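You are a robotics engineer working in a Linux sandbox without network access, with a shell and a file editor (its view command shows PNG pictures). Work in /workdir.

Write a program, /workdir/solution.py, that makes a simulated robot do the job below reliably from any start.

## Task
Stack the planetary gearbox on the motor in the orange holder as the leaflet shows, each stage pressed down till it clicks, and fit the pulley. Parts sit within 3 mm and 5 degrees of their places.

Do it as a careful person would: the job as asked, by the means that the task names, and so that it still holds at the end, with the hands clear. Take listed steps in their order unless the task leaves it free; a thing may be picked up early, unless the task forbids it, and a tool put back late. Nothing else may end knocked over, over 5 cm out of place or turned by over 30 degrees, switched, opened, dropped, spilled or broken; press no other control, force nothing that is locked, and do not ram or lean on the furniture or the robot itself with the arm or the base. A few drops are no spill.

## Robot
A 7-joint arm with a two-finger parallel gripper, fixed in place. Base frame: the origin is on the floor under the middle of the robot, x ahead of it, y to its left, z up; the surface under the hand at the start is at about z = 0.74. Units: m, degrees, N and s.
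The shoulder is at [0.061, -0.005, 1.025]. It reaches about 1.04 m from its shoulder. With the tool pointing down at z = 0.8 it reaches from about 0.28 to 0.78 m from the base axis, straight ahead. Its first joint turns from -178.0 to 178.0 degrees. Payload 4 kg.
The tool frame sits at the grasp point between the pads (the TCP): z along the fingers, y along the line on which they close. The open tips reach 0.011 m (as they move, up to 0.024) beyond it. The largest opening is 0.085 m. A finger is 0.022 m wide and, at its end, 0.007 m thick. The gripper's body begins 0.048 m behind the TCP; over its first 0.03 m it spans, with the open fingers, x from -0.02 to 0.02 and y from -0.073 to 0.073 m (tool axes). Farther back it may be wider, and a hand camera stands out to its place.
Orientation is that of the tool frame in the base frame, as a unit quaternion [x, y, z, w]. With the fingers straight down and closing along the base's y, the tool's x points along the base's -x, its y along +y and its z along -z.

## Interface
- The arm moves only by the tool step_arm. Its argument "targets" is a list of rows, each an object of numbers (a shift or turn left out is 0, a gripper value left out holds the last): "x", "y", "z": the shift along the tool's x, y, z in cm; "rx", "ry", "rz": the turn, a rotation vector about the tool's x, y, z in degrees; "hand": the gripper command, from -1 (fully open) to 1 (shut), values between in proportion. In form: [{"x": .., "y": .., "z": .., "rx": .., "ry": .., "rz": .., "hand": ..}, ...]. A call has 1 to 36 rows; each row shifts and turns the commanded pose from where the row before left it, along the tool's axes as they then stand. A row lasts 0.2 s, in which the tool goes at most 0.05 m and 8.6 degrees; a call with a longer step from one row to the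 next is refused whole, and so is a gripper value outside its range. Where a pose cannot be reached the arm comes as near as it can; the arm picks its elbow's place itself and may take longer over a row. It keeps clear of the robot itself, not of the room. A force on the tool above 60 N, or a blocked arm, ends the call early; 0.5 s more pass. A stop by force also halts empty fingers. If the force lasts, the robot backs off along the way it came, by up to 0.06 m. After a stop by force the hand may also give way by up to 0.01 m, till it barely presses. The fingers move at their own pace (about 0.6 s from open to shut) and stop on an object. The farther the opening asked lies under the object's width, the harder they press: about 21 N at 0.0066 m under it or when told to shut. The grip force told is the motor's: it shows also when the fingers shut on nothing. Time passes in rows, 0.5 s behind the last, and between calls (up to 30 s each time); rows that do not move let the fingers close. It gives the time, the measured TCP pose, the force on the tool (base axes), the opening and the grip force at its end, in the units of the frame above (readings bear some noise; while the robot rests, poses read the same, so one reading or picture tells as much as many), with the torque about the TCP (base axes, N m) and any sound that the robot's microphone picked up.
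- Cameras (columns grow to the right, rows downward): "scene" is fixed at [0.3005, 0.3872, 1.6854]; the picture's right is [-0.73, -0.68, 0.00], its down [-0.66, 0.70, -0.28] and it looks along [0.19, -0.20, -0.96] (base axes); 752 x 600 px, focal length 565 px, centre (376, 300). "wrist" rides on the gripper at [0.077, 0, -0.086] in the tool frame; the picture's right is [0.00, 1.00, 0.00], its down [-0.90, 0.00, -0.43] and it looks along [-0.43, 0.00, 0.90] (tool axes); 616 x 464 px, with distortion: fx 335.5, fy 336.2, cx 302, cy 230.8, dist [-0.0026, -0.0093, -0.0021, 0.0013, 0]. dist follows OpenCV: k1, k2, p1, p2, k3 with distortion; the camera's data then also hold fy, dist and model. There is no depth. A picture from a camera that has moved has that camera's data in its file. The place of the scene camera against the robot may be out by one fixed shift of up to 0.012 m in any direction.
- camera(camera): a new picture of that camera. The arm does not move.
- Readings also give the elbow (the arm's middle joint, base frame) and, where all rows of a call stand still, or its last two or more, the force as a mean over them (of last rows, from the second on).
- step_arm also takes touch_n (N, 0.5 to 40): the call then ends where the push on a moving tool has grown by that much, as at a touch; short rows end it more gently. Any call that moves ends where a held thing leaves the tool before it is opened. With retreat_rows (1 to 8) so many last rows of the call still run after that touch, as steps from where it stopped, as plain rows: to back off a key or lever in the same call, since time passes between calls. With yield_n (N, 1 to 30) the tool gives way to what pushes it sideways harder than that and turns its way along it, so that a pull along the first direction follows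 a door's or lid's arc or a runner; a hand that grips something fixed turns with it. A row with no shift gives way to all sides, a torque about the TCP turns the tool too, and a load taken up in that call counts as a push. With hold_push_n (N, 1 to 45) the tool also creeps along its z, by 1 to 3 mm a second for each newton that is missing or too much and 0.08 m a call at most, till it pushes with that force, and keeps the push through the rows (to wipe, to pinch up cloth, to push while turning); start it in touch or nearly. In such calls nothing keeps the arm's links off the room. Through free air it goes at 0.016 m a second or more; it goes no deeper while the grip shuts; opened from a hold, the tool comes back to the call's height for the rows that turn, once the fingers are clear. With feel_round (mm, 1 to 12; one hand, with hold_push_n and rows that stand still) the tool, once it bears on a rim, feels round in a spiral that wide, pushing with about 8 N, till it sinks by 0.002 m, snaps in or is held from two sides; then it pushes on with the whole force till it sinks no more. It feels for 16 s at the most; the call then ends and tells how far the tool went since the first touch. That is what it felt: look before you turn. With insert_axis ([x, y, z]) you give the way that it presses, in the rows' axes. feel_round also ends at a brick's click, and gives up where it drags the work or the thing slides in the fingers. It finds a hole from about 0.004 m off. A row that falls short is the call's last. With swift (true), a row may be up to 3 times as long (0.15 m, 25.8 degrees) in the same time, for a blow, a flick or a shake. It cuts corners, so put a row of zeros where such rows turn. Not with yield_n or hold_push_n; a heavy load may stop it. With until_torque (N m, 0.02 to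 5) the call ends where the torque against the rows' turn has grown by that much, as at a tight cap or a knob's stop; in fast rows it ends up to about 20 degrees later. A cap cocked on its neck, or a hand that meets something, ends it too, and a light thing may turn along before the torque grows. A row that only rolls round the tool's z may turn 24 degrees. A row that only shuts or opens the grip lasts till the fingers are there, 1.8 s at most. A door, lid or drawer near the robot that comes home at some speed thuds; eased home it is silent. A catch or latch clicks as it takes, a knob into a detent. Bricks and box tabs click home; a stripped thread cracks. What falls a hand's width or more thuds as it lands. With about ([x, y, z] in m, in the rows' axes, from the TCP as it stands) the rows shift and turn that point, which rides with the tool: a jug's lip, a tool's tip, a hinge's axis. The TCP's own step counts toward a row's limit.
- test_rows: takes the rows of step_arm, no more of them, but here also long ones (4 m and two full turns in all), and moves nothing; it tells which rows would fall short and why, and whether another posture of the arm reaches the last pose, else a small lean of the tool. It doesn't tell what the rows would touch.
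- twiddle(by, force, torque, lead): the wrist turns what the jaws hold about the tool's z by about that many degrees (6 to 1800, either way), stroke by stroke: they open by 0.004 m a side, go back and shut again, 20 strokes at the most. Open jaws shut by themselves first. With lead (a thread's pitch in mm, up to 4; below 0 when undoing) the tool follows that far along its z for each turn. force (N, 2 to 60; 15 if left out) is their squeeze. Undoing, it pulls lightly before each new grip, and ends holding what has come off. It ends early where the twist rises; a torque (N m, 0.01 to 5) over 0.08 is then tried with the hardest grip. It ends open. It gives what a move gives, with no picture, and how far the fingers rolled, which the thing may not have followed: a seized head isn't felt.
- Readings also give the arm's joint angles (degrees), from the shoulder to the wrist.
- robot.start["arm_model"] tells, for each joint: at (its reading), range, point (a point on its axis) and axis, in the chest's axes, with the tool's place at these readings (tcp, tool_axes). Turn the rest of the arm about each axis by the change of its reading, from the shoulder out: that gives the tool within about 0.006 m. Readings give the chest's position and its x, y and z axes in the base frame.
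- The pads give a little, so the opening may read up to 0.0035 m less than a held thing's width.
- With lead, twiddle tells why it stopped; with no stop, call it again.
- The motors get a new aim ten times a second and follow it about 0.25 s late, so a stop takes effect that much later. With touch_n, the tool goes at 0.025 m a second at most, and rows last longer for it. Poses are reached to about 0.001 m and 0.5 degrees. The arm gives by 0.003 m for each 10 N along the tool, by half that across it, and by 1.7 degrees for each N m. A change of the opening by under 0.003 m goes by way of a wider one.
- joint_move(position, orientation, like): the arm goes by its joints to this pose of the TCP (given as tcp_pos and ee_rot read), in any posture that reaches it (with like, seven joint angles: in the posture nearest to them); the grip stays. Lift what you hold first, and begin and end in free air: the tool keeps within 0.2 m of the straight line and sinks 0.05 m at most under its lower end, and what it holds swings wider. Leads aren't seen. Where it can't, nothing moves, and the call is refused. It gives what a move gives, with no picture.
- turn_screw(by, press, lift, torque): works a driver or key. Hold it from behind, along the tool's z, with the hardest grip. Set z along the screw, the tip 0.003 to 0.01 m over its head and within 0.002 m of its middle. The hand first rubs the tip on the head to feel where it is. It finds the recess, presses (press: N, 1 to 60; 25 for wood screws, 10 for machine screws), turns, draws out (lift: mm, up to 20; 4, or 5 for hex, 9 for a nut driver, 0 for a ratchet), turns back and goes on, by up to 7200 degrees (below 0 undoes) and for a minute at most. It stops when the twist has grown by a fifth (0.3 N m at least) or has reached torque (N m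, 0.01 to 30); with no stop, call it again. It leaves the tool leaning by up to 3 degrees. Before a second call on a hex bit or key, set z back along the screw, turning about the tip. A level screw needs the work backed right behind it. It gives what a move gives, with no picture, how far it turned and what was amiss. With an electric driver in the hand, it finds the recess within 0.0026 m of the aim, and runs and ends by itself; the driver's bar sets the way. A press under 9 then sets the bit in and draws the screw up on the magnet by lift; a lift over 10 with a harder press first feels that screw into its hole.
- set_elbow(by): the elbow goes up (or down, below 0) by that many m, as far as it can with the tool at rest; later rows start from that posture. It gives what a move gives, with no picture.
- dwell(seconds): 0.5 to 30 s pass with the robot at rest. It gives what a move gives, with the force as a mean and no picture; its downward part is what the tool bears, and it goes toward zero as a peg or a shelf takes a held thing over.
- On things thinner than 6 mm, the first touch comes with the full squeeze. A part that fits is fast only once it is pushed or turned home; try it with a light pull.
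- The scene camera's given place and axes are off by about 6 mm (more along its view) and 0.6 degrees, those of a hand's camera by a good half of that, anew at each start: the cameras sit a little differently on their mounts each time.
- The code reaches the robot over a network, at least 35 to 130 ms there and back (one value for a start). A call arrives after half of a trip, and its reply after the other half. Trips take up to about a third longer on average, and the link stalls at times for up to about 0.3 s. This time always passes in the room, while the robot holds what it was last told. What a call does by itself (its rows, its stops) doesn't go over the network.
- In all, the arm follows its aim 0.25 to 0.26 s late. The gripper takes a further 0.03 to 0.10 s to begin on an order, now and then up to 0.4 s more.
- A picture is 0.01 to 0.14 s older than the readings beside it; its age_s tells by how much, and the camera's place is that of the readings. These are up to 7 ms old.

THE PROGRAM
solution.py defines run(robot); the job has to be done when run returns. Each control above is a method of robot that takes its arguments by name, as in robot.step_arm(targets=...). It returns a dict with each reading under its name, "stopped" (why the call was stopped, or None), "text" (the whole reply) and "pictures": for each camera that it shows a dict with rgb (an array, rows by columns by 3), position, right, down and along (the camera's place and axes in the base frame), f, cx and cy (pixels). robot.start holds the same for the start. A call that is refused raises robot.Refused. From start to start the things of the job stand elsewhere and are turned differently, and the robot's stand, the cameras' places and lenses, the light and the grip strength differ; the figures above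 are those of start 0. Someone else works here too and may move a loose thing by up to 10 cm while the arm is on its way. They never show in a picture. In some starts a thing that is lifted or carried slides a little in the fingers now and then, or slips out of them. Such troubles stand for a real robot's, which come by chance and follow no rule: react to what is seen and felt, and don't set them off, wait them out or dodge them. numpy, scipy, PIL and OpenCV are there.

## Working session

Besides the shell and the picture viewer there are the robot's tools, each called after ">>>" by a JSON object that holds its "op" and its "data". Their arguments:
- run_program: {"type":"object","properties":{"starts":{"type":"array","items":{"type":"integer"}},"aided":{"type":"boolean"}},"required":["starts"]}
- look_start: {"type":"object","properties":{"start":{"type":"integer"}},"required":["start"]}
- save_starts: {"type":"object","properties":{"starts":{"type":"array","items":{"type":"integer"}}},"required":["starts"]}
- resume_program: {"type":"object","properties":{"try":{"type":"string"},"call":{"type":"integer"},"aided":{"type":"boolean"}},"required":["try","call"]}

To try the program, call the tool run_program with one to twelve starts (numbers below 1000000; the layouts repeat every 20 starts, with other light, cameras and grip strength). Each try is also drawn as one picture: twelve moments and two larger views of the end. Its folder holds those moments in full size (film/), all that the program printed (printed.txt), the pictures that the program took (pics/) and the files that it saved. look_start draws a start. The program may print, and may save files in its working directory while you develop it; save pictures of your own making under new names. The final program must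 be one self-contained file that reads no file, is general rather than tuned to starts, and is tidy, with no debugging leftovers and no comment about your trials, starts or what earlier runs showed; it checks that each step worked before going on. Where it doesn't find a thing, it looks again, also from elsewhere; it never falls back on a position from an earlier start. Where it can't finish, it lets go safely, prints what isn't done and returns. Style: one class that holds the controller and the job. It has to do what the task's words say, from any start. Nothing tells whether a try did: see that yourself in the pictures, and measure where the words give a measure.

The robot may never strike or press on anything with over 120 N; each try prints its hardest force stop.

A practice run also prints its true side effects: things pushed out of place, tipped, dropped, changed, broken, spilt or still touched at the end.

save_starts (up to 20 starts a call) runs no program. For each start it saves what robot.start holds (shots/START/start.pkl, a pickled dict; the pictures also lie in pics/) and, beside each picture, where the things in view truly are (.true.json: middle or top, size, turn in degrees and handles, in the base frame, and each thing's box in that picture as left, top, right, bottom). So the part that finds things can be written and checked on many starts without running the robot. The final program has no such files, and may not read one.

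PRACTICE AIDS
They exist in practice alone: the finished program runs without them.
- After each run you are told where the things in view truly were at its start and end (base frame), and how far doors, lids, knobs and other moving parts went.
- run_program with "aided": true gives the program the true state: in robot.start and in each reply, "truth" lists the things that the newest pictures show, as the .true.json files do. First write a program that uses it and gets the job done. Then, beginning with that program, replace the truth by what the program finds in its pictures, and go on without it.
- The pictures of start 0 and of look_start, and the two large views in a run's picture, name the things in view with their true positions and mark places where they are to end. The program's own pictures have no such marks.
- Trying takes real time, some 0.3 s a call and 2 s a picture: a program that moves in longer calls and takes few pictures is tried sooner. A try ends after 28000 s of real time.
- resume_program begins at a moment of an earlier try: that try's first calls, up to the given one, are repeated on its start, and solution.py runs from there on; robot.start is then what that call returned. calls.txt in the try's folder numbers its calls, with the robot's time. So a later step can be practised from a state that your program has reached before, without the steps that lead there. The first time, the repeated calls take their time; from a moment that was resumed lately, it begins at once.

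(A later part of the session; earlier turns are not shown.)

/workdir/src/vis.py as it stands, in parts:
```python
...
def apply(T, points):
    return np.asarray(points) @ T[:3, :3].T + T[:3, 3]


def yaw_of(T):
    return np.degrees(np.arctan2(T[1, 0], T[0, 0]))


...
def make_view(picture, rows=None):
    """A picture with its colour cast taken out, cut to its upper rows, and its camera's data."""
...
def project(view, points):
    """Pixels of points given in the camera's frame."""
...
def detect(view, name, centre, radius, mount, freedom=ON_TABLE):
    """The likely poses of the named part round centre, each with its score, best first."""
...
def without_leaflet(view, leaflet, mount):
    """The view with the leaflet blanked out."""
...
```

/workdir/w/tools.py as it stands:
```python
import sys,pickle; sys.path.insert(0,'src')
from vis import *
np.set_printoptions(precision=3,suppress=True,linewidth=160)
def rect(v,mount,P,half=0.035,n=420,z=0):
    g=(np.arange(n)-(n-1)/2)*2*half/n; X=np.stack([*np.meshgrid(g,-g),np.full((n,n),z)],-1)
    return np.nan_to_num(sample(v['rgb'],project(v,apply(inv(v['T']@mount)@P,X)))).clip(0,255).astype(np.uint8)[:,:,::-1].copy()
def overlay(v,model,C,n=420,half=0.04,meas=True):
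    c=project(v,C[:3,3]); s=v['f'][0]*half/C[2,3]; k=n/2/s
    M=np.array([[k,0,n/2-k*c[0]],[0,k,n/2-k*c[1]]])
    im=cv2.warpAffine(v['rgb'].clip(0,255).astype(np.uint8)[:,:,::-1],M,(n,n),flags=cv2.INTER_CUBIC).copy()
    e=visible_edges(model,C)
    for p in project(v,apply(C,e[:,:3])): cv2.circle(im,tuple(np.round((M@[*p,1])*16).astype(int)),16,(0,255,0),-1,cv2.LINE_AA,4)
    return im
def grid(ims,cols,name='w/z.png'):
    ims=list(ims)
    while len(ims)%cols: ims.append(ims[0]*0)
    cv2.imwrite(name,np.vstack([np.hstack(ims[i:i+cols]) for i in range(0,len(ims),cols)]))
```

```bash
cd /workdir && grep -h "^leaflet" runs/028*/trace.txt | cut -c1-60 | tr '\n' ';'; echo; head -3 runs/028_start36/trace.txt | cut -c1-170; cat > w/i.py <<'E'
import sys,pickle; sys.path.insert(0,'w')
from tools import *
L=pickle.load(open(sys.argv[1]+'/log.pkl','rb'))
ims=[]
for k,(tag,d) in enumerate(L):
    if (k<3 or tag=='table_view/find') and len(ims)<12:
        v=make_view(d['pictures']['wrist'],272); w=without_leaflet(v,L[-1][1]['leaflet'],d['mount'])
        c=np.array([0.29,0.592,d['table']+0.018])
        px=project(v,apply(inv(v['T']@d['mount']),c))
        f=detect(w,'pulley',c,0.05,d['mount'])
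        print(k,tag,d['n'],d['tool'][:3,3],round(yaw_of(d['tool'])),px.round(),[(round(float(s),2)) for s,T in f])
        im=np.nan_to_num(w['rgb']).clip(0,255).astype(np.uint8)[:,:,::-1].copy(); cv2.circle(im,tuple(px.astype(int).tolist()),25,(0,255,0)); ims.append(im)
grid(ims,3)
E
python3 w/i.py runs/028_start36
```

```text
leaflet 0.54 [579.19 520.54] 2;leaflet 0.59 [669.94 310.69] -49;leaflet 0.4 [ 328.47 -549.29] -180;leaflet 0.39 [ 205.01 -606.89] -180;leaflet 0.59 [ 491.83 -271.16] -137;leaflet 0.43 [ 571.56 -338.34] -133;leaflet 0.55 [ 456.93 -341.37] -136;leaflet 0.39 [611.07 438.92] -46;leaflet 0.57 [524.2  420.26] -46;leaflet 0.55 [ 557.44 -336.65] -139;leaflet 0.51 [ 522.02 -339.37] -135;leaflet 0.54 [ 329.04 -550.35] 180;
leaflet 0.54 [579.19 520.54] 2
  7  14.1 survey [47.1, 50.8, 2.5, 18.8, -2.2, 110.5, 50.3] ['blue stage', 'red stage', 'output stage', 'green stage']
 21  42.4 calib [-0.63  1.91  2.02  4.77  1.86 -6.4 ] 0.73941 [491.16 460.61] 0.0 ([0.49, 0.46, 0.785], 0.0, 0)
0 find_motor/survey 3 [0.508 0.429 1.09 ] 44 [ 93. 176.] [0.54, 0.05, 0.04]
1 survey/<lambda> 5 [0.485 0.453 1.091] -3 [218. 281.] [-0.07]
2 survey/<lambda> 7 [0.484 0.453 1.09 ] 96 [129. -19.] [0.04]
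35 table_view/find 141 [0.484 0.453 1.09 ] 47 [114. 164.] [0.63, 0.05, 0.04]
36 table_view/find 143 [0.484 0.454 1.09 ] -53 [352. 292.] []
37 table_view/find 145 [0.484 0.455 1.091] 147 [ 313. -122.] []
47 table_view/find 166 [0.368 0.311 1.088] 45 [63. -1.] [0.42, 0.05]
48 table_view/find 168 [0.367 0.312 1.091] -54 [239. 316.] []
49 table_view/find 170 [0.367 0.313 1.09 ] 145 [500. -97.] []
50 table_view/find 172 [0.626 0.249 1.089] 24 [ -8. 258.] [-0.0]
51 table_view/find 174 [0.63  0.251 1.09 ] -76 [446. 384.] []
52 table_view/find 176 [0.629 0.25  1.09 ] 124 [ 167. -247.] []
```

View /workdir/w/z.png

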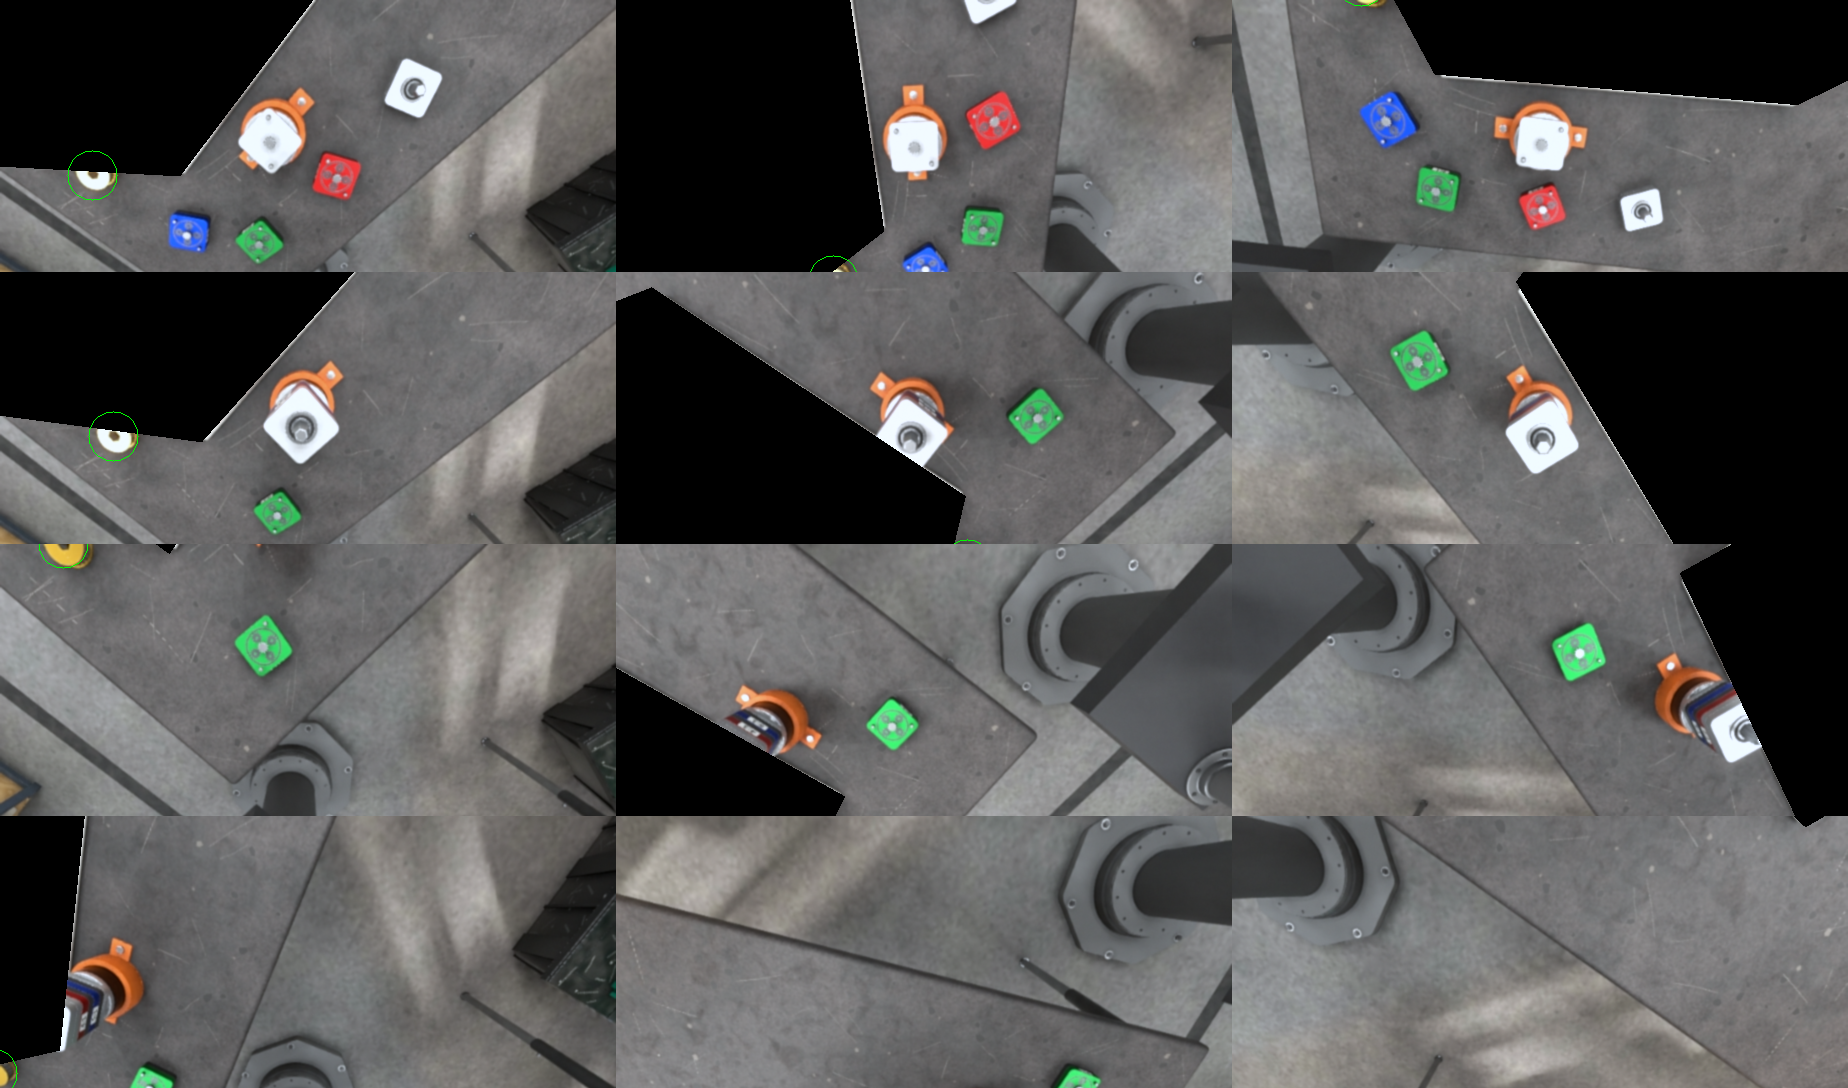

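```bash
cd /workdir; wc -l src/*.py; cat src/job.py
```

```text
   27 src/dev.py
    4 src/end.py
   39 src/exp1.py
   13 src/exp2.py
   21 src/exp3.py
   47 src/exp4.py
   24 src/exp5.py
   12 src/exp6.py
   15 src/exp7.py
   17 src/exp8.py
   16 src/exp_base.py
  728 src/job.py
    1 src/state.py
   66 src/trace.py
  467 src/vis.py
 1497 total


# ---------------------------------------------------------------- hand and arm

ORDER = ("blue stage", "red stage", "output stage", "pulley")
LOOSE = ORDER + ("green stage",)
TABLE_GUESS = 0.74
SHOULDER = np.array([0.06, 0.0, 1.025])
ARM_REACH, ARM_INNER, WRIST_TO_TCP = 0.725, 0.24, 0.31
FULL_OPENING = 0.085
GAP = 0.016
LOOKOUT = 0.35
ATTEMPTS = 10
LEANS = (-30, -15, 0, 20, 40, 55)
FREE_ROWS, ROWS_OVER_PART = 272, 220
BESIDE = pose([-0.05, 0, 0])
RISE = {"blue stage": 0.0200, "red stage": 0.0203, "output stage": 0.0203, "pulley": 0.0210}
ENTRY = {"blue stage": PIN, "red stage": PIN, "output stage": PIN, "pulley": SHAFT - 0.003}
CROWN = {"blue stage": PIN, "red stage": PIN, "green stage": PIN, "output stage": SHAFT, "pulley": 0.0}
CALIBRATION_VIEWS = ((120, 0.06, 0.05, (0, 0)), (70, 0.09, 0.02, (18, 0)), (30, 0.05, 0.04, (0, 0)),
                     (0, 0.09, 0.04, (0, -15)), (-60, 0.06, 0.05, (0, 0)), (-70, 0.09, 0.02, (-18, 0)),
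                     (-130, 0.05, 0.04, (0, 0)))
FLIP = np.diag([1.0, -1.0, -1.0, 1.0])


def tool_down(position, heading):
    """The tool pointing down, with its camera side towards heading."""
    return pose(position, heading) @ FLIP


def tool_leaning(point, heading, lean, width):
    """The tool with its camera side raised by lean, and its finger tips just past point."""
    tool = tool_down(point, heading) @ nudge(np.radians([0, 0, 0, 0, lean, 0]))
    return along(tool, 0.006 - tip_reach(width))


def lean_to_right(lean, tilt):
    """For a part taken with that lean of the tool and that tilt towards the camera side: the lean
    with which to set it down, and a cost of the tilt that is left. From 50 degrees it falls upright."""
    for cost, rest, slack in ((0, 0, 50), (1, 90 * np.sign(tilt), 8)):
        final = np.clip(lean + tilt - rest, LEANS[0], LEANS[-1])
        left = abs(lean + tilt - rest - final)
        if left <= slack:
            return final, cost + 0.5 * left / slack
    return lean, 2


def azimuth(position):
    return np.degrees(np.arctan2(position[1] - SHOULDER[1], position[0] - SHOULDER[0]))


def roll_of(tool):
    """The last joint's angle for a tool that points down, with the elbow up."""
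    return wrap(yaw_of(tool) - azimuth(tool[:3, 3]))


def roll_cost(tool):
    """The room that is worth giving up to spare the last joint this roll."""
    roll = abs(roll_of(tool))
    return (2e-5 + 1e-4 * abs(tool[2, 0])) * roll + 3e-4 * max(0, roll - 135) + (roll > 165)


def along(tool, distance):
    return tool @ pose([0, 0, distance])


def in_reach(tool):
    """The tool's pose, drawn in or pushed out from the shoulder as far as the arm's reach asks."""
    wrist = tool[:3, 3] - WRIST_TO_TCP * tool[:3, 2] - SHOULDER
    radius = norm(wrist[:2])
    allowed = np.clip(radius, ARM_INNER, np.sqrt(max(ARM_REACH ** 2 - wrist[2] ** 2, ARM_INNER ** 2)))
    return pose(np.r_[wrist[:2] * (allowed / radius - 1), 0]) @ tool


def tip_reach(opening):
    """How far the finger tips reach beyond the TCP."""
    return 0.05715 * np.sqrt(1 - (opening / 0.1143 - 0.087) ** 2) - 0.0330


def box_points(xs, ys, zs, step=0.012):
    axes = [np.linspace(a, b, int(np.ceil(abs(b - a) / step)) + 1) for a, b in (xs, ys, zs)]
    return np.stack(np.meshgrid(*axes), -1).reshape(-1, 3)


def hand_points(opening):
    """Points that fill the fingers, the gripper and its camera, in the tool's frame."""
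    inner, tip = opening / 2, tip_reach(opening)
    finger = np.vstack([box_points((-0.011, 0.011), (inner, inner + 0.008), (tip - 0.038, tip), 0.008),
                        box_points((-0.016, 0.016), (inner, inner + 0.027), (-0.048, tip - 0.038)),
                        box_points((-0.02, 0.02), (0, 0.064 + 0.11 * opening), (-0.095, -0.048))])
    body = [[0.045 * np.cos(a), 0.045 * np.sin(a), z] for a in np.arange(16) * np.pi / 8
            for z in np.arange(-0.085, -0.3, -0.02)]
    return np.vstack([finger, finger * [1, -1, 1], body,
                      box_points((0.06, 0.105), (-0.018, 0.018), (-0.12, -0.074), 0.02),
                      box_points((0.04, 0.08), (-0.047, 0.047), (-0.19, -0.14), 0.025),
                      box_points((-0.07, -0.04), (-0.018, 0.018), (-0.15, -0.10), 0.02)])


def block_distance(points, top, half, corner):
    """Distance of points from an upright block with round corners that reaches down from the pose top."""
    local = apply(inv(top), points)
    beyond = np.abs(local[..., :2]) - (half - corner)
    sideways = norm(np.maximum(beyond, 0), axis=-1) + np.minimum(beyond.max(-1), 0) - corner
    return np.maximum(sideways, local[..., 2])


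def blocks_of(name, T):
    """The blocks that hold the upright part at the pose T."""
    plate = (above(T, min(CROWN[name], PIN)), MODELS[name]["width"] / 2, 0.021 if name == "pulley" else 0.006)
    return [plate, (above(T, CROWN[name]), 0.008, 0.008)]


def leaflet_distance(points, leaflet):
    x, y, z = np.moveaxis(apply(inv(leaflet), points), -1, 0)
    front = z * LEAFLET_SLOPE[1] - y * LEAFLET_SLOPE[2]
    return np.max([front, np.abs(x) - LEAFLET_HALF, z - LEAFLET_LENGTH * LEAFLET_SLOPE[2], y - 0.2], axis=0)


def line(start, end, step, turn):
    """Poses along the straight way from start to end, at most step and turn apart."""
    shift, rotation = end[:3, 3] - start[:3, 3], twist_of(inv(start) @ end)[3:]
    count = int(np.ceil(max(norm(shift) / step, np.degrees(norm(rotation)) / turn, 1e-9)))
    return [pose(shift * t) @ start @ nudge(np.r_[0, 0, 0, rotation * t]) for t in np.arange(1, count + 1) / count]


def sweep(start, end, step, turn):
    """Like line, but round the shoulder, and turning the way that keeps the last joint in its range."""
    def polar(T):
        return np.array([norm(T[:2, 3] - SHOULDER[:2]), azimuth(T[:3, 3]), T[2, 3], roll_of(T)])

    def lean(T):
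        return twist_of(inv(tool_down(T[:3, 3], yaw_of(T))) @ T)

    a, b = polar(start), polar(end)
    length = norm([b[0] - a[0], np.radians(b[1] - a[1]) * max(a[0], b[0]), b[2] - a[2]])
    angle = abs(b[1] + b[3] - a[1] - a[3]) + np.degrees(norm(lean(end) - lean(start)))
    count = int(np.ceil(max(length / step, angle / turn, 1e-9)))
    poses = []
    for t in np.arange(1, count + 1) / count:
        radius, around, z, roll = a + t * (b - a)
        position = apply(pose([*SHOULDER[:2], z], around), np.array([radius, 0, 0]))
        poses.append(tool_down(position, around + roll) @ nudge(lean(start) + t * (lean(end) - lean(start))))
    return poses


class Trouble(Exception):
    """A step did not work."""


class GearboxJob:
    """Finds the parts, stacks them on the motor and checks each one."""

    def __init__(self, robot):
        self.robot = robot
        self.latches = 0
        self.clicked = False
        self.read(robot.start)
        self.mount = np.eye(4)
        self.table = TABLE_GUESS
        self.motor = self.leaflet = None
        self.parts = {}
        self.fitted = []
        self.spots = []
        self.held = self.grip = self.home = self.seat = None
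        self.setbacks = 0

    # ------------------------------------------------------------------ motion

    def listen(self, reply):
        """Counts the latches that are shut: one snaps as it takes and pops as it lets go."""
        heard = " ".join(text for text in reply.get("text", "").splitlines() if text.startswith("heard:"))
        self.latches += heard.count("snap") - heard.count("pop")
        self.clicked |= "snap" in heard
        return reply

    def read(self, reply):
        self.tool = pose(reply["tcp_pos"])
        self.tool[:3, :3] = Rotation.from_quat(reply["ee_rot"]).as_matrix()
        self.opening = reply["width"]
        return self.listen(reply)

    def step(self, rows, **options):
        return self.read(self.robot.step_arm(targets=rows, **options))["stopped"]

    def rows_through(self, poses):
        twists = [twist_of(inv(a) @ b) for a, b in zip([self.tool, *poses], poses)]
        return [dict(zip(("x", "y", "z", "rx", "ry", "rz"), np.r_[100 * twist[:3], np.degrees(twist[3:])].tolist()))
                for twist in twists]

    def follow(self, poses, **options):
        """Runs through the poses and comes to rest; gives why it was stopped, or None."""
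        poses = [T for a, b in zip([self.tool, *poses], poses) for T in line(a, b, 0.048, 8.4)]
        rows = self.rows_through(poses) + [{}] * 2
        for first in range(0, len(rows), 36):
            stopped = self.step(rows[first:first + 36], **options)
            if stopped:
                return stopped
        return None

    def reachable(self, target):
        rows = self.rows_through(sweep(self.tool, target, 0.06, 15))
        return "fall short" not in self.robot.test_rows(targets=rows)["text"]

    def glide(self, target, step=0.015, **options):
        """Goes straight to the target; a stop on the way is trouble."""
        stopped = self.follow(line(self.tool, target, step, 5), **options)
        if stopped:
            raise Trouble(stopped)

    def touch(self, target, force, step=0.001):
        """Goes slowly towards the target until it meets that force, and tells if it did."""
        return bool(self.follow(line(self.tool, target, step, 5), touch_n=force))

    def lift(self, height, step=0.01):
        self.glide(in_reach(above(self.tool, height)), step)

    def miss(self, target):
        """How far the tool is off the target: sideways, along its axis and in angle."""
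        twist = twist_of(inv(target) @ self.tool)
        return norm(twist[:2]), abs(twist[2]), np.degrees(norm(twist[3:]))

    def settle(self, target, within, tries=4):
        """Corrects the tool's pose until it is within that distance of the target, sideways."""
        for _ in range(tries):
            sideways, lengthways, angle = self.miss(target)
            if sideways < within and lengthways < 0.001 and angle < 0.6:
                break
            self.glide(target, 0.006)

    def open_to(self, opening):
        self.step([{"hand": float(np.clip(1 - 2 * opening / FULL_OPENING, -1, 1))}])

    def stack_top(self):
        """Pose of the top face of the uppermost part that is fitted, or of the motor."""
        return above(self.motor, sum(RISE[name] for name in self.fitted))

    def clearance(self, tools, opening, ignore=()):
        """The least distance between the hand, with what it holds, and the things around."""
        points = hand_points(opening)
        if self.held:
            points = np.vstack([points, apply(self.grip, SOLIDS[self.held]["hull"])])
        points = np.array([apply(T, points) for T in tools])
        blocks = [block for name, T in self.parts.items() if name not in ignore for block in blocks_of(name, T)]
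        if self.motor is not None and "stack" not in ignore:
            foot = above(self.motor, -MODELS["motor"]["height"])
            blocks += [(above(foot, 0.047), 0.039, 0.039), (above(self.stack_top(), PIN), 0.033, 0.033)]
            blocks += [(foot @ pose([side, 0, 0.01]), 0.011, 0.0) for side in (-0.05, 0.05)]
            if self.fitted[-1:] == ["output stage"]:
                blocks.append((above(self.stack_top(), SHAFT), 0.008, 0.008))
        distances = [block_distance(points, *block).min() for block in blocks]
        if self.leaflet is not None:
            distances.append(leaflet_distance(points, self.leaflet).min())
        return min(distances, default=1.0)

    def route(self, target, height, step):
        """The way up to that height, across, and down to the target."""
        up, over = (in_reach(above(T, max(0, height - T[2, 3]))) for T in (self.tool, target))
        rise = line(self.tool, up, step, 7) if height > self.tool[2, 3] + 0.001 else []
        sink = line(over, target, step, 7) if height > target[2, 3] + 0.001 else []
        across = [in_reach(T) for T in sweep(up if rise else self.tool, over if sink else target, step, 7)]
        return rise, across, sink

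    def travel(self, target):
        """Goes to the target by the lowest way that keeps clear of everything."""
        margin = min(0.02, self.clearance([self.tool], self.opening), self.clearance([target], self.opening)) - 0.002
        for height in self.table + np.arange(0.07, LOOKOUT + 0.03, 0.02):
            if self.clearance(self.route(target, height, 0.012)[1], self.opening) > margin:
                break
        stopped = self.follow(sum(self.route(target, height, 0.025 if self.held else 0.035), []))
        if stopped or self.miss(target)[0] > 0.02:
            raise Trouble(stopped or "the arm fell short of its aim")

    def carry(self, target):
        """Takes the held part to the target, low over the table for as long as the way is clear."""
        level = above(target, min(0, self.tool[2, 3] - target[2, 3]))
        way = [in_reach(T) for T in sweep(self.tool, level, 0.025, 7)]
        stopped = self.follow(list(itertools.takewhile(lambda T: self.clearance([T], self.opening) > 0.02, way)))
        if stopped:
            raise Trouble(stopped)
        self.travel(target)

    def take_posture(self, target):
        """Brings the arm above the leaflet's height, and then to the target with the elbow up."""
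        self.lift(max(0, self.table + LOOKOUT + 0.02 - self.tool[2, 3]), 0.03)
        like = [azimuth(target[:3, 3]), 30, 0, 55, 0, 95, roll_of(target)]
        try:
            self.read(self.robot.joint_move(position=target[:3, 3].tolist(), like=[float(a) for a in like],
                                            orientation=Rotation.from_matrix(target[:3, :3]).as_quat().tolist()))
        except self.robot.Refused:
            self.travel(target)

    # ----------------------------------------------------------------- looking

    def look(self, rows=None, camera="wrist"):
        return make_view(self.listen(self.robot.camera(camera=camera))["pictures"][camera], rows)

    def table_view(self):
        return without_leaflet(self.look(FREE_ROWS), self.leaflet, self.mount)

    def view_pose(self, point, heading, height, ahead, lean=(0, 0), room=0.008):
        """A tool pose that has point that far ahead of the TCP, on the camera's side, and at least
        that far below it."""
        target = tool_down(point, heading) @ nudge(np.radians([0, 0, 0, *lean, 0])) @ pose([-ahead, 0, -height])
        while self.clearance([in_reach(target)], self.opening) < room:
            target = above(target, 0.01)
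        return in_reach(target)

    def lookout(self, place, roll):
        return in_reach(tool_down([*place[:2], self.table + LOOKOUT], azimuth(place) + roll))

    def note_parts(self, view, centre, radius, names):
        """Notes the poses of those named parts that the view shows upright on the table, and gives their names."""
< truncated lines 330-454 >
... % len(good)]]

    def close_view(self, name, height, ahead):
        """Looks at a loose part from near by, and notes its pose and those of its neighbours."""
        centre = self.parts[name][:3, 3]
        self.travel(self.view_pose(centre, yaw_of(self.grasp_for(name)), height, ahead))
        view = self.table_view()
        if name not in self.note_parts(view, centre, 0.15, self.loose()):
            raise Trouble(f"the {name} is not where it was")
        return view

    def pick(self, name):
        model = MODELS[name]
        self.open_to(model["width"] + GAP)
        views = [self.close_view(name, 0.07, 0.055), self.close_view(name, 0.055, 0.02)]
        self.parts[name], clarity = keyed(views[1:], name, self.parts[name], self.mount)
        if clarity < 0.25:
            raise Trouble(f"the turn of the {name} is not clear")
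        grasp = self.grasp_for(name)
        if self.strain(grasp, model["width"] + GAP, [name]) > 1:
            self.lay_out(name, self.parts[name])
            raise Trouble(f"the {name} had to be moved out of a tight place")
        self.travel(in_reach(above(grasp, 0.03)))
        self.settle(in_reach(above(grasp, 0.03)), 0.0015)
        self.glide(grasp, 0.005, touch_n=6)
        self.settle(grasp, 0.001)
        if self.miss(grasp)[0] > 0.005 or self.locate(self.look(), model, self.parts[name], 0.003, ON_TABLE) is None:
            raise Trouble(f"the {name} is not between the fingers")
        self.take(name, self.parts[name])

    def take(self, name, T):
        """Shuts the fingers on the part at the pose T, and lifts it."""
        self.open_to(0)
        if abs(self.opening - MODELS[name]["width"]) > 0.004:
            self.open_to(FULL_OPENING)
            raise Trouble(f"the fingers missed the {name}")
        del self.parts[name]
        self.held, self.home, self.grip = name, T, inv(self.tool) @ T
        self.seat, self.clicked = None, False
        self.lift(0.05, 0.01)

    def locate(self, view, model, T, within, freedom, heights=(0,)):
        """The pose that the view shows of a part expected near the pose T, or None."""
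        near = spread(within, 0.001)
        T = search([view], model, [above(S, z) for S in shifted(T, near, near, [0]) for z in heights], self.mount)
        (T,), _, shares = fit([view], [model], [T], self.mount, freedom)
        return T if shares[0, 0] > 0.6 else None

    def measure_grip(self, view):
        """Measures how the held part sits between the fingers."""
        model = MODELS[self.held]
        leans = [nudge(np.radians([0, 0, 0, 0, lean, 0])) @ self.grip for lean in spread(9, 3)]
        slides = itertools.product(spread(0.008, 0.001), spread(0.003, 0.001), spread(0.009, 0.001))
        T = search([view], model, np.vstack([self.tool @ pose(slide) @ leans for slide in slides]), self.mount)
        (T,), _, shares = fit([view], [model], [T], self.mount, np.array([0.01, 0.01, 0.01, 0.1, 0.1, 0.2]))
        if shares[0, 0] < 0.6:
            raise Trouble(f"the {self.held} does not sit in the fingers as it should")
        self.grip = inv(self.tool) @ T

    def let_go(self):
        self.open_to(MODELS[self.held]["width"] + GAP)
        self.held = None

    def put_back(self):
        """Sets the held part down where it was taken."""
        name, target = self.held, self.home @ inv(self.grip)
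        self.travel(in_reach(above(target, 0.02)))
        self.touch(above(target, -0.003), 4, 0.002)
        self.let_go()
        self.parts[name], self.seat = self.home, None

    # ----------------------------------------------------------------- turning

    def over_table(self, tool, points):
        """The tool's pose at the height where the lowest of the points clears the table."""
        return above(tool, self.table + 0.003 - apply(tool, points)[:, 2].min())

    def grasp_to_right(self, name, T, ignore):
        """The grasp from which the part at the pose T can be turned farthest towards upright,
        and the lean with which to set it down."""
        width, plans = MODELS[name]["width"], []
        axes = [(T @ pose([0, 0, 0], turn))[:3, 0] for turn in range(0, 360, 15 if name == "pulley" else 90)]
        level = [axis for axis in axes if abs(axis[2]) < min(abs(other[2]) for other in axes) + 0.25]
        for axis, lean, rise in itertools.product(level, LEANS, (0, 0.005, 0.009)):
            heading = np.degrees(np.arctan2(axis[1], axis[0])) + 90
            grasp = tool_leaning(above(T @ SOLIDS[name]["middle"], rise)[:3, 3], heading, lean, width)
            grasp = max(grasp, self.over_table(grasp, hand_points(width)), key=lambda tool: tool[2, 3])
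            ahead, _, up = (pose([0, 0, 0], -heading) @ T)[:3, 2]
            final, cost = lean_to_right(lean, np.degrees(np.arctan2(ahead, up)))
            cost = 0.05 * cost + 1e-4 * abs(lean) + 4 * rise + self.strain(grasp, width + GAP, ignore)
            plans.append((cost, grasp, final))
        for cost, grasp, final in sorted(plans, key=lambda plan: plan[0]):
            if cost < 1 and self.reachable(grasp):
                return grasp, final
        raise Trouble(f"the hand cannot get at the {name}")

    def free_spot(self, lean):
        """The tool pose for setting the held part down with that lean, or else with less, at a spot
        that also leaves room to lean either way in taking it again."""
        width = MODELS[self.held]["width"]
        points = np.vstack([hand_points(width), apply(self.grip, SOLIDS[self.held]["hull"])])
        stands = [(spot, azimuth(spot) + roll) for spot in self.spots for roll in range(-90, 91, 30)]

        def puts(lean):
            return [self.over_table(tool_leaning([*spot, 0], heading, lean, width), points) for spot, heading in stands]

        def strains(lean):
            return np.array([self.strain(put, width + GAP, []) for put in puts(lean)])

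        later = np.minimum(strains(LEANS[0]), 0.05) + np.minimum(strains(LEANS[-1]), 0.05)
        later += [0.03 * norm(spot - self.tool[:2, 3]) for spot, _ in stands]
        for share in (1, 0.5, 0):
            costs = 2 * strains(share * lean) + later
            for cost, put in sorted(zip(costs, puts(share * lean)), key=lambda item: item[0]):
                if cost < 1 and self.reachable(put):
                    return put
        raise Trouble(f"there is no room to set the {self.held} down")

    def lay_out(self, name, T):
        """Moves a part that lies badly to a free spot, and turns it as far towards upright as the hand can."""
        middle = (T @ SOLIDS[name]["middle"])[:3, 3]
        ignore = [name, "stack"] if middle[2] > self.motor[2, 3] else [name]
        grasp, lean = self.grasp_to_right(name, T, ignore)
        self.parts[name] = pose(middle + [0, 0, 0.02])
        self.open_to(MODELS[name]["width"] + GAP + 0.006)
        self.travel(along(grasp, -0.05))
        self.settle(along(grasp, -0.05), 0.0015)
        self.glide(grasp, 0.005, touch_n=6)
        self.take(name, T)
        self.home = self.free_spot(lean) @ self.grip
        self.put_back()
        self.glide(along(self.tool, -0.05))

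    # ----------------------------------------------------------------- fitting

    def seat_for(self, name):
        """The pose in which the held part belongs: of its like turns the handiest."""
        def merit(seat):
            tool = above(seat, 0.03) @ inv(self.grip)
            return min(self.clearance([tool, tool @ BESIDE], self.opening, ["stack"]), 0.02) - roll_cost(tool)

        turns = range(0, 360, 60 if name == "pulley" else 180)
        return max((self.stack_top() @ pose([0, 0, RISE[name]], turn) for turn in turns), key=merit)

    def present(self, name):
        """Holds the part beside the stack, and measures both in one view to learn the part's seat."""
        self.carry(above(self.seat_for(name), ENTRY[name] + 0.02) @ inv(self.grip) @ BESIDE)
        view = self.look()
        self.measure_grip(view)
        top = self.locate(dict(view, rgb=view["rgb"][:ROWS_OVER_PART]), MODELS[["motor", *self.fitted][-1]],
                          self.stack_top(), 0.004, ON_TABLE)
        if top is None:
            raise Trouble("the top of the stack is not where it was")
        self.motor = pose([*top[:2, 3], self.motor[2, 3]], yaw_of(top))
        self.seat = self.seat_for(name)

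    def engage(self, name):
        """Lowers the held part until the pins or the shaft are well inside it, but not home.
        Where it comes down on their tips, it is lifted and tried a little to the side."""
        entry = ENTRY[name]
        for attempt in range(16):
            if attempt % 8 == 0:
                self.present(name)
                self.travel(above(self.seat, entry + 0.008) @ inv(self.grip))
            self.measure_grip(self.look())
            aside = 0.0003 * np.sqrt(max(attempt - 2, 0)) * np.exp(2.4j * attempt)
            aim = self.seat @ pose([aside.real, aside.imag, 0]) @ inv(self.grip)
            self.settle(above(aim, entry + 0.002), 0.0004)
            self.glide(above(aim, entry - 0.0035), 0.002)
            if name == "pulley":
                self.touch(above(aim, 0.005), 2.5, 0.001)
            if self.tool[2, 3] - aim[2, 3] < entry - (0.007 if name == "pulley" else 0.0024):
                return
            self.lift(0.006)
        raise Trouble(f"the {name} does not go on")

    def inspect(self, name, play):
        """The part's pose if it stands level over its seat, at most play above it; else None."""
        self.open_to(MODELS[name]["width"] + GAP)
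        model = PULLEY_ON_SHAFT if name == "pulley" else MODELS[name]
        for height, ahead in ((0.04, 0), (0.05, 0.03)):
            height += max(CROWN[name], play)
            self.travel(self.view_pose(self.seat[:3, 3], yaw_of(self.tool), height, ahead, room=0))
            T = self.locate(self.look(), model, self.seat, 0.002, FREE, np.arange(0, play, 0.001))
            if T is not None:
                off = twist_of(inv(self.seat) @ T)
                if norm(off[:2]) < 0.003 and abs(off[2]) < play and np.degrees(norm(off[3:5])) < 5:
                    return T
        return None

    def press(self, name, T):
        """Presses the part at the pose T with the finger tips, and tells if it went home: a stage
        in its middle, till it clicks; the pulley on both sides of the shaft. The force is raised
        in small steps, since a hard push or a grip levers the lower latches open."""
        self.open_to(0.018 if name == "pulley" else 0)
        home = tool_down(above(self.seat, CROWN[name] + tip_reach(self.opening))[:3, 3], yaw_of(self.tool))
        self.settle(above(home, max(T[2, 3] - self.seat[2, 3], 0.005 * (name == "pulley")) + 0.006), 0.0015)
        self.touch(above(home, -0.004), 2, 0.0006)
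        for force in (3.5, 4.5, 6, 8, 12, 20):
            self.step([{}] * 6, hold_push_n=force)
            seated = self.tool[2, 3] - home[2, 3] < 0.002 and (name == "pulley" or self.clicked)
            if seated:
                break
        self.lift(0.015)
        return seated

    def fetch(self, name):
        """Brings the part from the table and lets go of it on the pins or the shaft."""
        if (self.setbacks or name not in self.parts) and not any(self.find(name) for _ in range(4)):
            raise Trouble(f"the {name} does not come upright")
        self.pick(name)
        self.engage(name)
        self.let_go()

    def fit_part(self, name):
        """Does what is left to do for the part, from wherever it is."""
        play = ENTRY[name] + 0.003 if name == "pulley" else 0.005
        T = None if self.seat is None else self.inspect(name, play)
        if T is None:
            self.fetch(name)
            T = self.inspect(name, play)
        if T is None:
            raise Trouble(f"the {name} is not over its seat")
        if not self.press(name, T):
            if not self.clicked:
                self.lay_out(name, T)
            raise Trouble(f"the {name} did not go home")
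        if self.inspect(name, 0.003) is None:
            raise Trouble(f"the {name} is not on its seat")
        self.fitted.append(name)
        self.seat = None

    def loose_latches(self):
        return max(0, len([name for name in self.fitted if name != "pulley"]) - self.latches)

    def relatch(self):
        """While a latch is open, bears down on the wall of each stage in turn with a leaning finger tip."""
        for level in range(len(self.fitted[:3])):
            if not self.loose_latches():
                return
            walls = [self.motor @ pose([0, 0, 0.015 + 0.02 * level], turn) @ pose([-0.025, 0, 0]) @ FLIP
                     for turn in range(0, 360, 90)]
            tools = [wall @ nudge(np.radians([0, 0, 0, 0, 40, 0])) @ pose([-0.011, 0, -tip_reach(0)]) for wall in walls]
            tool = min(tools, key=lambda T: self.strain(along(T, -0.02), 0, []))
            self.open_to(0)
            self.travel(along(tool, -0.05))
            self.glide(along(tool, -0.008), 0.008, touch_n=6)
            self.touch(along(tool, 0.006), 2, 0.0006)
            shut = self.latches
            for force in (5, 6, 8, 10):
                if self.latches == shut:
                    self.step([{}] * 6, hold_push_n=force)
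            self.glide(along(tool, -0.05), 0.008)
        if self.loose_latches():
            raise Trouble("a stage has come unlatched")

    # --------------------------------------------------------------------- job

    def free_hand(self):
        """Sets down what the hand still holds, and draws it back."""
        name = self.held
        if name and abs(self.opening - MODELS[name]["width"]) < 0.004:
            self.lift(0.03)
            self.put_back()
        elif name:
            self.parts[name] = pose([*self.tool[:2, 3], self.table + MODELS[name]["height"]])
            self.let_go()
        self.glide(in_reach(along(self.tool, -0.05)))

    def insist(self, action, attempts):
        """Tries the action until it works, freeing the hand in between; tells whether it worked."""
        for attempt in range(attempts):
            self.setbacks = attempt
            try:
                if attempt:
                    self.free_hand()
                action()
                return True
            except (Trouble, ValueError, self.robot.Refused) as trouble:
                print(f"Trouble: {trouble}")
        return False

    def run(self):
        if self.insist(lambda: self.calibrate(self.survey()), 3):
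            for name in ORDER:
                if not self.insist(lambda: self.fit_part(name), ATTEMPTS):
                    break
                self.insist(self.relatch, 2)
        self.insist(self.free_hand, 3)
        undone = [f"the {name} is not fitted" for name in ORDER if name not in self.fitted]
        undone += ["a stage is not latched"] * self.loose_latches()
        print("Not done: " + "; ".join(undone) if undone else "The gearbox is stacked and the pulley is fitted.")
```

```bash
cd /workdir; sed -n 326,458p src/job.py
```

```text
            self.take_posture(self.lookout(place, 0))
            view = self.look(FREE_ROWS)
            found = [item for holder in orange_places(view, self.table + 0.03)[:2]
                     for item in detect(view, "motor", [*holder[:2], face], 0.06, self.mount, NEAR_TABLE)]
            score, T = max(found, key=lambda item: item[0], default=(0, None))
            if score > model["sure"]:
                self.motor = T
                return view
        raise Trouble("the motor in the orange holder was not found")

    def survey(self):
        """Finds the motor, the leaflet and the loose parts from above, and gives the views."""
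        scene = make_view(self.robot.start["pictures"]["scene"])
        views = [self.find_motor(scene)]
        for roll in (-50, 50):
            self.travel(self.lookout(self.motor[:3, 3], roll))
            views.append(self.look(FREE_ROWS))
        self.leaflet, _ = find_leaflet([scene] + views, np.r_[self.motor[:2, 3], self.table])
        for view in views:
            self.note_parts(without_leaflet(view, self.leaflet, self.mount), self.motor[:3, 3], 0.42,
                            [name for name in LOOSE if name not in self.parts])
        return views

    def calibrate(self, views):
        """Views the motor from all round to learn how the camera sits on the hand, and the motor's exact pose."""
        centre = self.motor[:3, 3]
        for roll, height, ahead, lean in CALIBRATION_VIEWS:
            self.travel(self.view_pose(centre, azimuth(centre) + roll, height, ahead, lean, 0.02))
            views.append(self.look(FREE_ROWS))
        names = ["motor", *self.parts]
        poses, self.mount, shares = fit(views, [MODELS[name] for name in names], [self.motor, *self.parts.values()],
                                        self.mount, UPRIGHT, np.r_[[0.004] * 3, [0.007] * 3], (12, 8, 6, 4, 3, 2, 2, 2))
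        if np.median(shares[0]) < 0.55:
            raise Trouble("the views of the motor do not agree")
        self.parts = dict(zip(names[1:], poses[1:]))
        self.motor, _ = keyed(views[-len(CALIBRATION_VIEWS):], "motor", poses[0], self.mount)
        self.table = self.motor[2, 3] - MODELS["motor"]["height"]
        on_table = [T[:2, 3] for T in poses] + [apply(self.leaflet, [x, 0, 0])[:2] for x in (-0.2, 0.2)]
        self.spots = [(a + b) / 2 for a, b in itertools.combinations_with_replacement(on_table, 2)]

    def find(self, name):
        """Seeks a loose part from above, first where it was last, and notes the others on the way.
        Tells whether it stands upright; if it lay any other way, it has been turned."""
        places = [self.parts.pop(name)[:3, 3]] if name in self.parts else []
        places += [self.motor[:3, 3]] + [apply(self.leaflet, [x, -0.2, 0]) for x in (-0.22, 0.22)]
        self.take_posture(self.lookout(places[0], 0))
        for place in places:
            views = []
            for roll in (0, -100, 100):
                self.travel(self.lookout(place, roll))
                views.append(self.table_view())
                if name in self.note_parts(views[-1], place, 0.35, self.loose()):
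                    return True
            T = self.find_tumbled(name, views, place)
            if T is not None:
                self.lay_out(name, T)
                return False
        raise Trouble(f"the {name} was not found")

    def find_tumbled(self, name, views, place):
        """The pose of the part if it lies in any way round that place: on the table, on another part
        or on the stack."""
        feet = []
        for blob in blobs(views, SOLIDS[name], np.r_[place[:2], self.table + 0.015], 0.3, self.mount, 12):
            x, y, _ = blob
            gap = min((norm(T[:2, 3] - [x, y]) for T in self.parts.values()), default=1)
            if (norm(self.motor[:2, 3] - [x, y]) > 0.025 and norm(SHOULDER[:2] - [x, y]) > ARM_INNER
                    and leaflet_distance(blob, self.leaflet) > 0):
                feet += [np.array([x, y, self.table])] * bool(gap > 0.025)
                feet += [np.array([x, y, self.table + 0.02])] * bool(gap < 0.05)
        found = [(*fit_solid(views, name, foot, self.mount), foot[2]) for foot in feet[:7]]
        found.sort(key=lambda item: -item[0])
        if name != "pulley" and not self.clicked and norm(place[:2] - self.motor[:2, 3]) < 0.06:
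            foot = above(self.stack_top(), 0.003)[:3, 3]
            found.append((*fit_solid(views, name, foot, self.mount), foot[2]))
        for score, T, floor in found:
            if score > 0.45:
                foot = np.r_[(T @ SOLIDS[name]["middle"])[:2, 3], floor]
                near = self.views_round(foot)
                score, T = polish(near, name, *fit_solid(near, name, foot, self.mount), self.mount)
                if score > 0.62:
                    return T
        return None

    def views_round(self, point):
        """Slanting views of a point from three sides."""
        views = []
        for heading in azimuth(point) + np.array([110, 0, -110]):
            self.travel(self.view_pose(apply(pose(point, heading), [0, 0.11, 0]), heading, 0.14, 0.03, room=0.02))
            views.append(self.table_view())
        return views

    def loose(self):
        return [name for name in LOOSE if name not in self.fitted]

    # ----------------------------------------------------------------- picking

    def strain(self, tool, opening, ignore):
        """How badly the tool's pose, and the way to it along its axis, suit the room and the arm:
        over 1 where it cannot be done."""
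        tools = [along(tool, -back) for back in (0, 0.02, 0.04, 0.06)]
        room = self.clearance(tools, opening, ignore) - 10 * max(norm(in_reach(T) - T) for T in tools[:3])
        return 0.02 - min(room, 0.02) + roll_cost(tool) + (room < 0.001)

    def grasp_for(self, name):
        """The tool pose with the most room for taking the upright part; after setbacks, others as good in turn."""
        width, part = MODELS[name]["width"], self.parts[name]
        place = [*part[:2, 3], self.table + 0.004 + tip_reach(width)]
        grasps = [tool_down(place, yaw_of(part) + turn) for turn in range(0, 360, 15 if name == "pulley" else 90)]
        strains = np.array([self.strain(grasp, width + GAP, [name]) for grasp in grasps])
        good = np.argsort(strains)[:np.sum(strains < strains.min() + 0.005)]
        return grasps[good[self.setbacks // 2 % len(good)]]

    def close_view(self, name, height, ahead):
        """Looks at a loose part from near by, and notes its pose and those of its neighbours."""
        centre = self.parts[name][:3, 3]
        self.travel(self.view_pose(centre, yaw_of(self.grasp_for(name)), height, ahead))
        view = self.table_view()
        if name not in self.note_parts(view, centre, 0.15, self.loose()):
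            raise Trouble(f"the {name} is not where it was")
        return view

    def pick(self, name):
        model = MODELS[name]
        self.open_to(model["width"] + GAP)
        views = [self.close_view(name, 0.07, 0.055), self.close_view(name, 0.055, 0.02)]
        self.parts[name], clarity = keyed(views[1:], name, self.parts[name], self.mount)
        if clarity < 0.25:
            raise Trouble(f"the turn of the {name} is not clear")
        grasp = self.grasp_for(name)
        if self.strain(grasp, model["width"] + GAP, [name]) > 1:
            self.lay_out(name, self.parts[name])
            raise Trouble(f"the {name} had to be moved out of a tight place")
```

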